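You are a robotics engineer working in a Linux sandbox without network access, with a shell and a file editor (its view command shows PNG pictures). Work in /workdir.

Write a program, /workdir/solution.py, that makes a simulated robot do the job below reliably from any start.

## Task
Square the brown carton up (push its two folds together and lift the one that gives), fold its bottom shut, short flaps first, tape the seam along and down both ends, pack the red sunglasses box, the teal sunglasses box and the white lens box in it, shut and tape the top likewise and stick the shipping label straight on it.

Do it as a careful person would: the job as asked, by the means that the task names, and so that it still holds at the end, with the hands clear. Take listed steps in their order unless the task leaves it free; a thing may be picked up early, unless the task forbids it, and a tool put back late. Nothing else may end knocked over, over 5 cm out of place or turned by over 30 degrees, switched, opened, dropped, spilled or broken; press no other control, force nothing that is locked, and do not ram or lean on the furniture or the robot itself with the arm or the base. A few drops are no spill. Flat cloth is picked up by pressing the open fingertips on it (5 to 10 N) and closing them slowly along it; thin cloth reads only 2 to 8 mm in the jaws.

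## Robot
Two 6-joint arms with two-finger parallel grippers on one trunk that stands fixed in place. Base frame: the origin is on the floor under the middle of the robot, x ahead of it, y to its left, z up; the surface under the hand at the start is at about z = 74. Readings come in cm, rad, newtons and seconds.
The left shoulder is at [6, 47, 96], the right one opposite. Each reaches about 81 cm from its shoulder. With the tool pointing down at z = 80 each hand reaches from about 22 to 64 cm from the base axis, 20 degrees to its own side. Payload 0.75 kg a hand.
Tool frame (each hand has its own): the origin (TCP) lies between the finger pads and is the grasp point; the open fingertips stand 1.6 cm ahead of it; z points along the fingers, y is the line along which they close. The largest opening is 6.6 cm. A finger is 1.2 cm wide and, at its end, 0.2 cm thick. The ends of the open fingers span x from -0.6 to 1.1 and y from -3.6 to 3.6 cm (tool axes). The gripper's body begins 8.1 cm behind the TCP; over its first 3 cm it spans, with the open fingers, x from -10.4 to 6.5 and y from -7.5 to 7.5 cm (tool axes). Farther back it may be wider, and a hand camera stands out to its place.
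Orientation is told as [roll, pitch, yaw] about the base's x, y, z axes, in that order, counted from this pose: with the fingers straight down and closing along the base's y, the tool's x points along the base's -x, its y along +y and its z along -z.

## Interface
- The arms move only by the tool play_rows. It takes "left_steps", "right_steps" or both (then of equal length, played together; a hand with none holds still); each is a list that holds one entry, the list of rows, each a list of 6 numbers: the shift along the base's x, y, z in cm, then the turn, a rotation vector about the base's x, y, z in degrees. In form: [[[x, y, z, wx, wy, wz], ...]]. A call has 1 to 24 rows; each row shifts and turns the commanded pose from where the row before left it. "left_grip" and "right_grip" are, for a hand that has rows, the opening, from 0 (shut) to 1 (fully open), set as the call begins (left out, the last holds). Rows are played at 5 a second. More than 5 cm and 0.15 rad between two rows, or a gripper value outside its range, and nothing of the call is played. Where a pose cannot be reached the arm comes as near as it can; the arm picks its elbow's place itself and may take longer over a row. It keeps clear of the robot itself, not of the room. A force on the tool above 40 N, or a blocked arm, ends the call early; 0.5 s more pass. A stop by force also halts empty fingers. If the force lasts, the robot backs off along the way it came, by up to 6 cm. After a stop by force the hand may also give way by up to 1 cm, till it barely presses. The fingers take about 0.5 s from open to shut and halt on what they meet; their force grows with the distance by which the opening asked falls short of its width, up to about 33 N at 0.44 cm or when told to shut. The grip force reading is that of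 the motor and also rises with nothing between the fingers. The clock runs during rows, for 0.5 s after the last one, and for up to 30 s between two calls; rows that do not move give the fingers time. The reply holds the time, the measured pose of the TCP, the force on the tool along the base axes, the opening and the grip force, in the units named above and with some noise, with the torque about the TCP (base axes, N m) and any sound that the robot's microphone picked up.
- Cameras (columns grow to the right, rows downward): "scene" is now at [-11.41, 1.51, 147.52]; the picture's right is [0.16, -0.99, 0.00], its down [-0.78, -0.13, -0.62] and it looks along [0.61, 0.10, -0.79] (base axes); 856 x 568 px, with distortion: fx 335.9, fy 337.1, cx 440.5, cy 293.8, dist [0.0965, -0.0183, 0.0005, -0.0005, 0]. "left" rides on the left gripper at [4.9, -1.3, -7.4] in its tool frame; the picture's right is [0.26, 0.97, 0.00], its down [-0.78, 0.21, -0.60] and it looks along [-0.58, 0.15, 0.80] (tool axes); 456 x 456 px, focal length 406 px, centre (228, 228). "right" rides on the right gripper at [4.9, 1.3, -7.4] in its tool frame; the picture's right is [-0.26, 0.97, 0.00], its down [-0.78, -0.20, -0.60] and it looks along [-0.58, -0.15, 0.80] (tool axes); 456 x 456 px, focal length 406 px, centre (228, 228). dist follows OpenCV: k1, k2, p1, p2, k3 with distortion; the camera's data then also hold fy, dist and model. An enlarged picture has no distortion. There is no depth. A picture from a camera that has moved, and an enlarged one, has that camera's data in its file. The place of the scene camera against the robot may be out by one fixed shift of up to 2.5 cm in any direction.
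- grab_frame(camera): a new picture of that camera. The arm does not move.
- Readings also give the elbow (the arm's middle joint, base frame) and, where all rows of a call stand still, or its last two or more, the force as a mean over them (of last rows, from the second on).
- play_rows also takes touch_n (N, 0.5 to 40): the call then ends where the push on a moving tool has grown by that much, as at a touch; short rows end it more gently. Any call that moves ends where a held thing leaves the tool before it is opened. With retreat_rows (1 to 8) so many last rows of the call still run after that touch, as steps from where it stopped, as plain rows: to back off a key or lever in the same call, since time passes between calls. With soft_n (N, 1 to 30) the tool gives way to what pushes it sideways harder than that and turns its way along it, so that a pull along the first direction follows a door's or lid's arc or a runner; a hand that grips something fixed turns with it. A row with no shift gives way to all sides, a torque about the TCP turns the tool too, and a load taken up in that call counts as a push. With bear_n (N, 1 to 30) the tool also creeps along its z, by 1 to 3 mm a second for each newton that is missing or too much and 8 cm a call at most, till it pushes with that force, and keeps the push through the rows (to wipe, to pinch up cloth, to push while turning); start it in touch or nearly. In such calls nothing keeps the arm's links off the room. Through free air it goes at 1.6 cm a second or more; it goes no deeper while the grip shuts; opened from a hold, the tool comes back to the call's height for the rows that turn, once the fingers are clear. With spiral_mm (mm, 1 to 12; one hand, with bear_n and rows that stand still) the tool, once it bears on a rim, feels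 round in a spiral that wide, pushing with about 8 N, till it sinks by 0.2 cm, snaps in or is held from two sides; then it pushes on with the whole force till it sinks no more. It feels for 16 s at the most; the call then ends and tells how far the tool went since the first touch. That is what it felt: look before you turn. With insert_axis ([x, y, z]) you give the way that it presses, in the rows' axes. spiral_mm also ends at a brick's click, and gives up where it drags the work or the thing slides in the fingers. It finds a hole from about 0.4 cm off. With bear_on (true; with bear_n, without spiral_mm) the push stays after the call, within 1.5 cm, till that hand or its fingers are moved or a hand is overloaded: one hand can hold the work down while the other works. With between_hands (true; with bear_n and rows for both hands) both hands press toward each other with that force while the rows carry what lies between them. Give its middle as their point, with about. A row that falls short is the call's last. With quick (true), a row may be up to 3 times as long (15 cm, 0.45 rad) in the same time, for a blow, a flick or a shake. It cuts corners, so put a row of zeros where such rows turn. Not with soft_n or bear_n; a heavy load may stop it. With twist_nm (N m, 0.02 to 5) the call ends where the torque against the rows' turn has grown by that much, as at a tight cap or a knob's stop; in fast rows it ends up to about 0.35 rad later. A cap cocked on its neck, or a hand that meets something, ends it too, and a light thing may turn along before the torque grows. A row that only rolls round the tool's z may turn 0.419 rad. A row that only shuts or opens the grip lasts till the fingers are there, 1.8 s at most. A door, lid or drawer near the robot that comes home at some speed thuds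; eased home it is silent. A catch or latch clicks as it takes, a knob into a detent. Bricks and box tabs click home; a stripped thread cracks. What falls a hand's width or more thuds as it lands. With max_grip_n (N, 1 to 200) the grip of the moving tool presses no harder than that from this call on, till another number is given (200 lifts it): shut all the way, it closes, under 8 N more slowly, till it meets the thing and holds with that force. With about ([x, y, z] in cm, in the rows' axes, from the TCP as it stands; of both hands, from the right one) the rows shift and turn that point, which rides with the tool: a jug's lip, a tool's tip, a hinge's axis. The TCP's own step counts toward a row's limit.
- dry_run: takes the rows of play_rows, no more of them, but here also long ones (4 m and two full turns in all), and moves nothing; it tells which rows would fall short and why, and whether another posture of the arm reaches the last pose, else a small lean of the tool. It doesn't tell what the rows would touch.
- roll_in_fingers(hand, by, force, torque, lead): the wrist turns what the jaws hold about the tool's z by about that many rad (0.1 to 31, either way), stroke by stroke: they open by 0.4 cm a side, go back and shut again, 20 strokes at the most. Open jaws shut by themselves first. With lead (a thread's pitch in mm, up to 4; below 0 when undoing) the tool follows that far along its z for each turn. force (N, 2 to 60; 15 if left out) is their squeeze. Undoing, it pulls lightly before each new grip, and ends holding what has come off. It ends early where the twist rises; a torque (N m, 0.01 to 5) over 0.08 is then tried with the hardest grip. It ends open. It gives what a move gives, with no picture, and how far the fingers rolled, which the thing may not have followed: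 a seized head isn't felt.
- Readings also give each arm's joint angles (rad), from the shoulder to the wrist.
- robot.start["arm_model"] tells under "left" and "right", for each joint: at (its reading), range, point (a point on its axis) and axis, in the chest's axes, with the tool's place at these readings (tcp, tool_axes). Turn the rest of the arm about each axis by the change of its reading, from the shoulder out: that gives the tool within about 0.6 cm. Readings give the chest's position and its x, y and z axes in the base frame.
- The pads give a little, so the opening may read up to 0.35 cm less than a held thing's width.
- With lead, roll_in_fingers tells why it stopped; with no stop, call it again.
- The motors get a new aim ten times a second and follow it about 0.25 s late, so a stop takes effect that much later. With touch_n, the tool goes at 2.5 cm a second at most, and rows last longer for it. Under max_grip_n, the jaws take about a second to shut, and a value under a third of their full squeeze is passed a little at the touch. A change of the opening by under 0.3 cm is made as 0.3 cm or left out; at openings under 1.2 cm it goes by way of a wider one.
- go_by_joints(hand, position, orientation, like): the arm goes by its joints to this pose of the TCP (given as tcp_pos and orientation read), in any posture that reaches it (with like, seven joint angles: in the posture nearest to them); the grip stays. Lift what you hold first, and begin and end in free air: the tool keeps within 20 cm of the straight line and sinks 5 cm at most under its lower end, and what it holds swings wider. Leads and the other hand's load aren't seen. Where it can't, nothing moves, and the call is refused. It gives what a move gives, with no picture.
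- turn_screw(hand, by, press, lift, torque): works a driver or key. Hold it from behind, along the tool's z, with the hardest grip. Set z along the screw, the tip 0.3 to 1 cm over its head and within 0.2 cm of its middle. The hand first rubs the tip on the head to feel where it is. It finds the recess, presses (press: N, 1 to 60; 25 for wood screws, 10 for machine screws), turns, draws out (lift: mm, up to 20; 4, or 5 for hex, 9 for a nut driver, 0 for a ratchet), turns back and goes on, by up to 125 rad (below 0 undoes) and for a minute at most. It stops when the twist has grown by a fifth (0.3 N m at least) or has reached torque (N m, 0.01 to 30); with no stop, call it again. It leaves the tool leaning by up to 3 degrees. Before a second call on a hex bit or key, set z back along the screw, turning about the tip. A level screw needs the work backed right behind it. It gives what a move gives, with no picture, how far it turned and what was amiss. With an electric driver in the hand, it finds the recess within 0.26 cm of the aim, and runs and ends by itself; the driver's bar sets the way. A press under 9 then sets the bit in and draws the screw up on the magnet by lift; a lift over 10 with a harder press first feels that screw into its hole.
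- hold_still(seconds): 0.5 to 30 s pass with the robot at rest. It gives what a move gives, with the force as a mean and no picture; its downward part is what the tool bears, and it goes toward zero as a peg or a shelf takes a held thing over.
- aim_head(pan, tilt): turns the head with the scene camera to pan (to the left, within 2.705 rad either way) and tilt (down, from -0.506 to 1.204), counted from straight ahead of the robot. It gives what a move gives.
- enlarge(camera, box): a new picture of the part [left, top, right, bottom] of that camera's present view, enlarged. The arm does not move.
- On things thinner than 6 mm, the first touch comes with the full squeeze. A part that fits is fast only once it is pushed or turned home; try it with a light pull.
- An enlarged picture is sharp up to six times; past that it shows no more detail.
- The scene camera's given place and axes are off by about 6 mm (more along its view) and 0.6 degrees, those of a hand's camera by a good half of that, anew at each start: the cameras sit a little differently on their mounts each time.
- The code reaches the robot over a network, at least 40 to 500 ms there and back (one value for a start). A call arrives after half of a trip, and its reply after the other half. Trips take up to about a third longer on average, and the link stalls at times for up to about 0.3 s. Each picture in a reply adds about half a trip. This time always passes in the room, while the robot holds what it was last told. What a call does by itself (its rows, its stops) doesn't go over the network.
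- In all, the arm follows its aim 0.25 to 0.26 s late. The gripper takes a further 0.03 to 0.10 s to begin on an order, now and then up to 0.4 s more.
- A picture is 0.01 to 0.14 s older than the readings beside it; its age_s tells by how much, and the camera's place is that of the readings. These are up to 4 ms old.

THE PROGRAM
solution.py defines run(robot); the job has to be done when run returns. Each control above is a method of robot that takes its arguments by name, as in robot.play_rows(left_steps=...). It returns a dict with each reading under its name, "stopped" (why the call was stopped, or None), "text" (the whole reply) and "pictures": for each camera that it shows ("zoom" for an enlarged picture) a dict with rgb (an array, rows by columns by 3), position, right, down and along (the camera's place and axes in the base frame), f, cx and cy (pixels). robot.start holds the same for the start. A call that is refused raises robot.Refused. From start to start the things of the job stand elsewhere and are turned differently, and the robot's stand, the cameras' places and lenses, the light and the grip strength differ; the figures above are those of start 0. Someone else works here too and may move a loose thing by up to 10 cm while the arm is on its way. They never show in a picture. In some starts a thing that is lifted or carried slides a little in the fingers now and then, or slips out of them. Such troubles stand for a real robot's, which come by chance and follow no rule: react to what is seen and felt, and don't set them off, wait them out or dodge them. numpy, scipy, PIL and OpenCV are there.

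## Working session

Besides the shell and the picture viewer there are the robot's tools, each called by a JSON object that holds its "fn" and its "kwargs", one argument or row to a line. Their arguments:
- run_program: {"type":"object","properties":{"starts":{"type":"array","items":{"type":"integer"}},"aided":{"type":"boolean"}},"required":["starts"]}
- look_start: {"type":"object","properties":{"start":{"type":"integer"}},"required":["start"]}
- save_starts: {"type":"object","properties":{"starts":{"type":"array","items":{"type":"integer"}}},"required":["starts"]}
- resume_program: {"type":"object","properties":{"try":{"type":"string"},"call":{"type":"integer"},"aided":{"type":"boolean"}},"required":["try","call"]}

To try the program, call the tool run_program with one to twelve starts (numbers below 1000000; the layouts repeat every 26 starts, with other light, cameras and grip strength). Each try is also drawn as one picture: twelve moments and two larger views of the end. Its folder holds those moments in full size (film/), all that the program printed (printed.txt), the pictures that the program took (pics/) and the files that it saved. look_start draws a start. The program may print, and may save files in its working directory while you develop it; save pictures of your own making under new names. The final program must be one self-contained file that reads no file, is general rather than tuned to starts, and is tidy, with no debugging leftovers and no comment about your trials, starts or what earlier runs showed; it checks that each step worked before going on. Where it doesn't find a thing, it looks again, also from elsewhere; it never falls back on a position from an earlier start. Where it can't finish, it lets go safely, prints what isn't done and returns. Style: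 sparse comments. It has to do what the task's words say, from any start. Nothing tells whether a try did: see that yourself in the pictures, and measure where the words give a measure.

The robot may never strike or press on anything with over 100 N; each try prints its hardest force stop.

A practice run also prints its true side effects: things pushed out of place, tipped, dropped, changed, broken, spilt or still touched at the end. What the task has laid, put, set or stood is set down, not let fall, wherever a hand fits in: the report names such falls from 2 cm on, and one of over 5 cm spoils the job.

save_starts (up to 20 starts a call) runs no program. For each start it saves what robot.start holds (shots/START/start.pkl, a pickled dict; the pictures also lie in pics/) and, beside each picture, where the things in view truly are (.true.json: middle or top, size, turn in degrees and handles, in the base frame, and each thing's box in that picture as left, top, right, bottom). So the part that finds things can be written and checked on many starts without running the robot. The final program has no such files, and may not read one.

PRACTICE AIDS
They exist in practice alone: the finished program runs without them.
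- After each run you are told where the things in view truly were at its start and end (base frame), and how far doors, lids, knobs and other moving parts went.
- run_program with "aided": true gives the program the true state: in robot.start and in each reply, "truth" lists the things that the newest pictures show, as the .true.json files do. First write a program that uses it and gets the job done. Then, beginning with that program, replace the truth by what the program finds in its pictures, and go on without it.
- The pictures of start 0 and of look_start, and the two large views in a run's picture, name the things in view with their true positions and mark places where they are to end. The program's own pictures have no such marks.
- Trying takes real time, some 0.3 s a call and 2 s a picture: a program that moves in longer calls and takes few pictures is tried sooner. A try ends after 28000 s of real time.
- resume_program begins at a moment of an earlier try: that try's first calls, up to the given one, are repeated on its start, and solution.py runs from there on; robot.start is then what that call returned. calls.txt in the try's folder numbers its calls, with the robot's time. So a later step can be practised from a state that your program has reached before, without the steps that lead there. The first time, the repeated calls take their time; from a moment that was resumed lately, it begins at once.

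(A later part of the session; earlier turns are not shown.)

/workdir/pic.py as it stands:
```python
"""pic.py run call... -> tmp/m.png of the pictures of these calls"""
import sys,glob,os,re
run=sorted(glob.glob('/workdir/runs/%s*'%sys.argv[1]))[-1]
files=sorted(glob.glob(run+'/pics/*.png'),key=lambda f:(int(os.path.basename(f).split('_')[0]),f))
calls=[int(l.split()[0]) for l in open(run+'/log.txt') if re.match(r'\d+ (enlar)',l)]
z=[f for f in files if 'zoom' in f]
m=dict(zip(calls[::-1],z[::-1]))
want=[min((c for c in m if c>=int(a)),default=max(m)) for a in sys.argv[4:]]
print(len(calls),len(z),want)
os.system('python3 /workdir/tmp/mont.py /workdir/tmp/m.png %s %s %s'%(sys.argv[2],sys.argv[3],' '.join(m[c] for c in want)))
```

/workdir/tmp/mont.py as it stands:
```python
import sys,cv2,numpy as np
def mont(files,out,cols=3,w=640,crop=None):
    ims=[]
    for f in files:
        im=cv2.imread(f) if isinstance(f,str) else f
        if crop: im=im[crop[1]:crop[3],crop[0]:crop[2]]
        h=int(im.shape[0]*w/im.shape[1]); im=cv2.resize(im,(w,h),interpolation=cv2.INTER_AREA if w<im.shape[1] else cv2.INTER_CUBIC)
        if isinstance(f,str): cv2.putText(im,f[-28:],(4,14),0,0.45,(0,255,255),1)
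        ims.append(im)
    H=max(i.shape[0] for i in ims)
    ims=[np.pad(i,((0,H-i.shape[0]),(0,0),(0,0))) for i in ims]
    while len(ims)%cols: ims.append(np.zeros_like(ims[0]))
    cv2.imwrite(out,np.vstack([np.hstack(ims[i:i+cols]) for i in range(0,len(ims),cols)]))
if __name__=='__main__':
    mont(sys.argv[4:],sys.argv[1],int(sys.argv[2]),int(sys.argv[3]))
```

```bash
cd /workdir && grep -h -B1 -A1 "wide" runs/09[45]*/notes.txt runs/08[0-9]*/notes.txt | grep -v "^--" | cut -c1-110 | paste - - - | awk '{$1=$1};1' | sed 's/| truth.*//' | cut -c1-190 | sort -u | head -40; sed -n '/^class Match/,/^def box_panels/p' src/30_sight.py
```

```text
carton 106 0.44 wide [(103, 0.43), (149, 0.7), (60, 0.51), (49, 0.31)] LOOK 468 z88 [ 35.5 -9.4 -44.7 88.2 84.9 88.7 51.7 54.8] 
carton 107 0.57 wide [(99, 0.54), (95, 0.54), (95, 0.61), (106, 0.58)] LOOK 1247 z79 [ 39.5 -16.3 124.7 90. -2.4 6.3 -1.9 1.3] 
carton 109 0.6 wide [(109, 0.62), (113, 0.66), (27, 0.37), (89, 0.51)] LOOK 1000 z88 [ 42.5 -9.8 -25. 88.6 85. 20. 36.4 63.3] 
carton 112 0.56 wide [(109, 0.58), (117, 0.62), (60, 0.56), (73, 0.46)] LOOK 620 z88 [ 38.7 -10.6 -41.4 89.5 91.6 42.7 22.8 67.4] 
carton 112 0.65 wide [(108, 0.63), (109, 0.61), (22, 0.33), (95, 0.53)] LOOK 797 z88 [ 41.9 -9.7 -26.4 88.6 83.8 86.4 96.5 64.9] 
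carton 117 0.58 wide [(117, 0.58), (121, 0.62), (106, 0.62), (119, 0.61)] LOOK 1290 z79 [ 39.2 -14.5 125.1 90. -4.9 2.2 -3.9 2.7] 
carton 117 0.64 wide [(117, 0.61), (113, 0.64), (57, 0.64), (66, 0.42)] LOOK 574 z88 [ 38.3 -10.5 -43.5 88.6 81.3 42.3 21.2 69.3] 
carton 120 0.53 wide [(118, 0.52), (118, 0.51), (54, 0.58), (89, 0.49)] LOOK 687 z88 [ 38.4 -15.4 -56.8 89.2 90. 90. 90. 90. ] 
carton 120 0.53 wide [(126, 0.55), (121, 0.53), (57, 0.56), (84, 0.47)] LOOK 574 z88 [ 37.7 -15.1 -56. 89.2 90. 90. 90. 90. ] 
carton 122 0.61 wide [(122, 0.6), (122, 0.6), (101, 0.61), (119, 0.59)] LOOK 1268 z79 [ 40. -15.5 126.4 90. -2.4 0.5 -3.1 2.1] 
carton 131 0.54 wide [(128, 0.53), (128, 0.53), (69, 0.46), (91, 0.47)] LOOK 435 z88 [ 36.5 -14.6 -58.7 89.2 90. 90. 90. 90. ] 
carton 131 0.64 wide [(131, 0.64), (123, 0.61), (103, 0.61), (122, 0.6)] LOOK 1251 z79 [ 39.3 -16.2 124.7 90. -2.9 3.4 -1.2 1.7] 
carton 140 0.65 wide [(139, 0.65), (90, 0.6), (140, 0.65)] LOOK 677 z88 [ 44.3 -19.6 124.6 89.8 88.1 85.7 33.2 54.8] 
carton 156 0.82 wide [(142, 0.74), (149, 0.76), (65, 0.44), (58, 0.37)] LOOK 526 z88 [ 42.7 0.2 -61.4 89.3 84.7 87.2 54.7 54.3] 
carton 168 0.62 wide [(165, 0.64)] MARK stand 327
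carton 168 0.63 wide [(161, 0.59)] plan right 1.83 (36, 60, -1, -5, array([38. , -5. , 87.6]), -62.0)
carton 173 0.64 wide [(165, 0.65)] MARK stand 326
carton 178 0.83 wide [(163, 0.77), (172, 0.83), (59, 0.31), (73, 0.38)] LOOK 610 z88 [ 35. -4. -95. 87.1 88.4 91.5 50.8 56.2] 
carton 183 0.65 wide [(180, 0.65)] plan right 2.0 (36, 60, 1, -5, array([38. , -5. , 87.6]), -62.0)
carton 184 0.64 wide [(193, 0.66)] plan right 1.97 (12, 60, -1, -5, array([43. , -5. , 87.6]), -76.0)
carton 186 0.64 wide [(191, 0.65)] plan right 1.83 (28, 60, -1, -5, array([38. , -5. , 87.6]), -62.0)
carton 189 0.65 wide [(187, 0.65), (185, 0.65), (187, 0.65), (59, 0.34)] LOOK 334 lies [ 51.1 -17.9 -75.2 15.7 0. 0. 0. 0. ] 
carton 189 0.66 wide [(197, 0.69)] plan right 1.72 (20, 60, 1, -5, array([38. , -5. , 87.6]), -62.0)
carton 233 0.88 wide [(247, 0.92), (239, 0.88)] LOOK 84 lies [ 50.9 -5.7 -89.8 2. 0. 0. 0. 0. ] 
carton 234 0.91 wide [(232, 0.89), (236, 0.9)] LOOK 83 lies [ 50.8 -5.8 -89.9 2. 0. 0. 0. 0. ] 
carton 237 0.89 wide [(244, 0.91), (241, 0.89)] LOOK 84 lies [ 50.8 -5.8 -89.7 2. 0. 0. 0. 0. ] 
carton 241 0.91 wide [(242, 0.89), (236, 0.88)] LOOK 83 lies [ 50.8 -5.7 -89.9 2. 0. 0. 0. 0. ] 
carton 241 0.92 wide [(238, 0.9), (239, 0.91), (80, 0.36)] LOOK 180 lies [ 45.8 -18. -92.5 2. 0. 0. 0. 0. ] 
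carton 244 0.92 wide [(233, 0.87), (236, 0.88), (232, 0.86), (44, 0.36)] LOOK 178 lies [ 44.6 -18.2 -92.1 2. 0. 0. 0. 0. ] 
carton 245 0.87 wide [(244, 0.87), (235, 0.82)] LOOK 86 lies [ 34.3 -6.9 -93.5 2. 0. 0. 0. 0. ] 
carton 250 0.95 wide [(232, 0.89), (234, 0.9), (58, 0.29)] LOOK 201 lies [ 45.2 -18.1 -89.9 2. 0. 0. 0. 0. ] 
carton 252 0.9 wide [(277, 0.9), (271, 0.88)] LOOK 83 lies [ 36.6 -19.7 -96.3 2. 0. 0. 0. 0. ] 
carton 253 0.87 wide [(275, 0.9), (269, 0.88)] LOOK 83 lies [ 36.5 -19.6 -96.2 2. 0. 0. 0. 0. ] 
carton 26 0.29 wide [(154, 0.73), (58, 0.6), (85, 0.56)] LOOK 233 z88 [ 40.1 -22.8 2. 42.4 4. 0.2 2.5 0.2] 
carton 260 0.92 wide [(272, 0.88), (273, 0.89)] LOOK 83 lies [ 36.6 -19.8 -96.1 2. 0. 0. 0. 0. ] 
carton 42 0.23 wide [(162, 0.84), (65, 0.45), (53, 0.37)] LOOK 519 z88 [ 41.8 -6.7 -96. 97.3 89. 81.7 49.7 69.9] 
carton 52 0.36 wide [(57, 0.34), (136, 0.72), (60, 0.42)] LOOK 302 lies [ 50.2 -13.9 -87.4 2. 0. 0. 0. 0. ] 
carton 85 0.47 wide [(82, 0.46), (80, 0.45), (65, 0.7), (76, 0.48)] LOOK 596 z88 [ 38.1 -10.4 -42.7 89.5 90. 90. 90. 90. ] 
carton 91 0.48 wide [(86, 0.46), (89, 0.47), (39, 0.52), (101, 0.54)] LOOK 1239 z88 [ 39.9 -16.5 124.8 87.6 -3.6 -21.3 1.4 13. ] 
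carton 96 0.49 wide [(97, 0.49), (96, 0.49), (53, 0.58), (108, 0.56)] LOOK 966 z88 [ 39.1 -15.9 123.9 87.4 8.2 -20. 0.8 11.1] 
class Match:
    """Fits shapes made of rectangles to the edges and the colour in a view."""
    ALONG = np.linspace(-0.84, 0.84, 6)
    SPOTS = np.vstack([np.c_[np.full(6, k), t] for t in [ALONG] for k in (-1, 1)] + [np.c_[t, np.full(6, k)] for t in [ALONG] for k in (-1, 1)]
                      + [list(product((-0.7, 0, 0.7), repeat=2))])

    def __init__(self, view, near, colour, weight, hidden, before=()):
        middle, _, half = STAND[0]
        self.view, self.cm = view, view.pixels_per_cm(near)
        self.before = np.reshape([(middle + half * EZ, half * EX, half * EY), *before], (1, -1, 3, 3))
        self.open = ~hidden
        self.colour = weight * (2 * view.colour(colour) - 1)
        sharp = view.edges(1.4 * self.cm)
        self.levels = []
        for reach in (1.0, 0.45, 0.14):
            disc = cv2.getStructuringElement(cv2.MORPH_ELLIPSE, (2 * int(0.7 * reach * self.cm) + 1,) * 2)
            self.levels.append(np.array([blur(cv2.dilate(e, disc), 0.6 * reach * self.cm) for e in sharp]))

    def score(self, shape, q, level):
        """For each row of q: the length of edge that is found, less what is missing, plus the area in the right colour; and the share found."""
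        panels, weights = shape(q)
        view, n = self.view, len(q)
        points = panels[:, :, None, 0] + self.SPOTS @ panels[:, :, 1:]
        frames = np.concatenate([panels, np.repeat(self.before, n, 0)], 1) - [view.origin, 0 * EZ, 0 * EZ]
        duals = np.linalg.inv(frames + 1e-4 * np.eye(3)).transpose(0, 2, 3, 1).reshape(n, 3, -1)
        depth, u, v = np.split((points.reshape(n, -1, 3) - view.origin).astype(np.float32) @ duals.astype(np.float32), 3, axis=2)
        behind = ((depth > 1.009) & (np.maximum(np.abs(u), np.abs(v)) < depth)).any(2).reshape(points.shape[:3])
        rows, columns, inside = view.index(points)
        seen = inside & ~behind & self.open[rows, columns]
        sides = (view.project(panels[:, :, :1] + panels[:, :, 1:]) - view.project(panels[:, :, :1] - panels[:, :, 1:])) / self.cm
        area = np.abs(sides[..., 0, 0] * sides[..., 1, 1] - sides[..., 0, 1] * sides[..., 1, 0])
        sides = sides[:, :, [1, 1, 0, 0]]
        lengths = np.linalg.norm(sides, axis=3)
        lengths *= weights[:, :4] * (0.5 + 0.5 * ramp(area / (lengths.max(2) + 1e-6), 0, 0.9))[..., None]
        bins = np.rint(np.arctan2(sides[..., 1], sides[..., 0]) * 12 / np.pi).astype(int) % 12
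        share = np.repeat(lengths / 6, 6, 2) * seen[..., :24]
        found = (self.levels[level][np.repeat(bins, 6, 2), rows[..., :24], columns[..., :24]] * share).sum((1, 2))
        coloured = ((self.colour[rows[..., 24:], columns[..., 24:]] * seen[..., 24:]).mean(2) * area) @ weights[:, 4]
        return found - 0.25 * share.sum((1, 2)) + coloured, found / (share.sum((1, 2)) + 1)

    def search(self, shape, guess, spread, samples=2500):
        """The best row near the guess, its score and the share of its edges that was found. Flaps don't shut by themselves."""
        dice, guess, spread = np.random.default_rng(0), vec(*guess), vec(*spread)
        n, step = len(guess), vec(1, 1, 4, 5, 8, 8, 8, 8)[:len(guess)] * (spread > 0)

        def rate(q, level):
            doubt = np.log1p((((q - guess) / (spread + 1e-9)) ** 2)).sum(1) + np.maximum(q - guess - 12, 0)[:, 4:].sum(1)
            return np.concatenate([self.score(shape, q[i:i + 150], level)[0] for i in range(0, len(q), 150)]) - 1.5 * doubt

        def improve(q, level, size, count):
            trials = q[:, None] + size * step * dice.normal(size=(len(q), count, n)) * (dice.random((len(q), count, n)) < 0.5)
            trials[:, 0] = q
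            return trials[np.arange(len(q)), rate(trials.reshape(-1, n), level).reshape(len(q), -1).argmax(1)]

        def sweep(q, level):
            for i in np.flatnonzero(spread[4:]) + 4:
                trials = np.repeat(q[:, None], 27, 1)
                trials[:, 1:, i] = np.arange(-20, 106, 5)
                q = trials[np.arange(len(q)), rate(trials.reshape(-1, n), level).reshape(len(q), -1).argmax(1)]
            return q

        def best(q, level, count):
            kept = []
            for row in q[np.argsort(-rate(q, level))[:200]]:
                if len(kept) < count and all((np.abs(row - k) > 1.2 * step + 1e-6).any() for k in kept):
                    kept.append(row)
            return np.array(kept)

        q = guess + dice.uniform(-1, 1, (samples, n)) * spread * (np.arange(n) < 4) * np.linspace(0.3, 3, samples)[:, None] ** [1, 1, 0.6, 0.6, 0, 0, 0, 0][:n]
        q = best(q, 0, 8)
        for level, size, count in ((0, 1.2, 8), (0, 0.8, 5), (1, 0.5, 3), (1, 0.35, 2), (2, 0.2, 1), (2, 0.12, 1)):
            for _ in range(3):
                q = improve(q, level, size, 30)
            q = best(sweep(q, level) if size in (1.2, 0.5) else q, level, count)
        score, share = self.score(shape, q, 2)
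        return q[0], score[0], share[0]


def ring(x, y, z, radius, count):
    return [(vec(x, y, z) + radius * heading(t), 3.14 * radius / count * heading(t + 90)) for t in np.linspace(0, 360, count, False)]


class GunMatch(Match):
    """Fits the rims of the roll, its hub and the roller, and the edge of the tape between them. A shape gives the gun's middle and axes."""
    PIECES = np.array(ring(3.8, 1, -2.4, 5.35, 32) + ring(3.8, 1, 2.4, 5.35, 32) + ring(3.8, 1, 2.4, 3.75, 24) + 2 * ring(14.2, -5.1, 2.5, 1.3, 12)
                      + [(p, vec(0.4, -0.8, 0)) for p in np.linspace((9.2, 2.1, 2.4), (12.8, -5.2, 2.4), 8)])
    HUB = np.array(ring(3.8, 1, 2.4, 2.6, 12))[:, 0]

    def score(self, shape, q, level):
        middles, axes = shape(q)
        points, ways = np.einsum("nij,pkj->knpi", axes, self.PIECES)
        points += middles[:, None]
        rows, columns, seen = self.view.index(points)
        seen[:, :32] &= (np.cross(ways[:, :32], axes[:, None, :, 2]) * (self.view.origin - points[:, :32])).sum(2) > 0
        d = self.view.project(points + ways) - self.view.project(points - ways)
        share = np.linalg.norm(self.PIECES[:, 1], axis=1) * 2 * (seen & self.open[rows, columns])
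        found = (self.levels[level][np.rint(np.arctan2(d[..., 1], d[..., 0]) * 12 / np.pi).astype(int) % 12, rows, columns] * share).sum(1)
        rows, columns, _ = self.view.index(middles[:, None] + self.HUB @ axes.transpose(0, 2, 1))
        return 2 * (found - 0.25 * share.sum(1)) + self.colour[rows, columns].sum(1), found / (share.sum(1) + 20)
```

```bash
cd /workdir && sed -n '/^def carton_panels/,/^class Match/p' src/30_sight.py | head -60; sed -n '/def colour/,/def edges/p' src/30_sight.py; python3 pic.py 095_start5 3 520 434 824 1238
```

```text
def carton_panels(q, height, based):
    """The carton as rectangles (middle and two half sides) for rows q of x, y, yaw, corner and four flap angles.

    It lies on a long wall if height is None. A rectangle's four edges and its colour get weights; shared edges count once."""
    a, corner, K = headings(q[:, 2]), q[:, 3:4], Carton
    up = headings(q[:, 2] - 90) if height is None else np.tile(EZ, (len(q), 1))
    b = cos(corner) * a + sin(corner) * np.cross(up, a)
    middle = np.c_[q[:, :2], np.full(len(q), height or TABLE + K.BOARD)] + (height is None) * K.WIDE * b
    panels, weights = [], []
    for i, (kind, k) in enumerate(FLAPS):
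        short = kind == "short"
        u = k * np.cross(up, b) if short else -k * np.cross(up, a)
        wall, half = middle + k * (K.LONG * a if short else K.WIDE * b) - 0.2 * u, (K.WIDE * b if short else K.LONG * a)
        high, t = K.WALL - short * K.BOARD, q[:, 4 + i:5 + i]
        d = sin(t) * u + cos(t) * up
        panels += [(wall, half, high * up), (wall + (high + 0.2 * sin(t)) * up + K.FLAP / 2 * d, half, K.FLAP / 2 * d)]
        weights += [(short, short, 0.7, 0.7, 1), (0.7, 0.7, 0, 1.3, 1)]
        if not based:
            panels.append((wall - (high + K.FLAP / 2) * up, half, K.FLAP / 2 * up))
            weights.append((short, short, 1, 0, 1))
    if based:
        panels.append((middle - (K.WALL + 0.2) * up, K.LONG * a, K.WIDE * b))
        weights.append((0, 0, 0, 0, 1))
    return np.transpose(panels, (2, 0, 1, 3)), np.array(weights, float)


def box_panels(q, size, floor, sides=1):
    """A box or, with no height, a sheet, for rows q of x, y and yaw."""
    middle = np.c_[q[:, :2], np.full(len(q), floor + size[2] / 2)]
    x, y, z = headings(q[:, 2]) * size[0] / 2, headings(q[:, 2] + 90) * size[1] / 2, np.tile(EZ * size[2] / 2, (len(q), 1))
    panels = [(middle + z, x, y)] + [(middle + k * out, along, z) for out, along in ((x, y), (y, x)) for k in (-1, 1) if size[2]]
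    weights = [(1, 1, 1, 1, 1)] + [(0.5, 0.5, 0.7, 0, sides)] * (len(panels) - 1)
    return np.transpose(panels, (2, 0, 1, 3)), np.array(weights, float)


class Match:
    def colour(self, name):
        """How much each pixel looks like the named colour, from 0 to 1. The table's wood sets the scale."""
        r, g, b = np.log(blur(self.rgb, 0.7) + 4).transpose(2, 0, 1)
        x, y = r - g, g - b
        wooden = ramp(x, -0.05, 0.03) * ramp(x, 0.55, 0.45) * ramp(y, 0.12, 0.2) * ramp(y, 0.75, 0.6)
        light = g - percentile(g, wooden > 0.9, 80)
        table = (wooden > 0.9) & (r < np.log(252)) & (light > -0.4)
        if name == "brown":
            hue = blur(x / np.maximum(x + y, 0.1), 1.5)
            return wooden * np.maximum(ramp(hue - percentile(hue, table, 25), 0.005, 0.04), ramp(light, -0.3, -0.9))
        if name == "white":
            return ramp(x + y - percentile(x + y, table, 60), -0.33, -0.42) * ramp(x, -0.25, -0.12) * ramp(light, -0.3, -0.05)
        return {"red": ramp(x - np.maximum(y, 0), 0.25, 0.45), "teal": ramp(x, -0.1, -0.3) * ramp(y, -0.3, -0.2),
                "orange": ramp(y, 0.62, 0.85) * ramp(x - y, 0.1, -0.1),
                "black": ramp(light, -0.5, -0.9) * ramp(np.abs(x) + np.abs(y), 0.75, 0.55)}[name]

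    def edges(self, length):
265 265 [434, 824, 1238]
```

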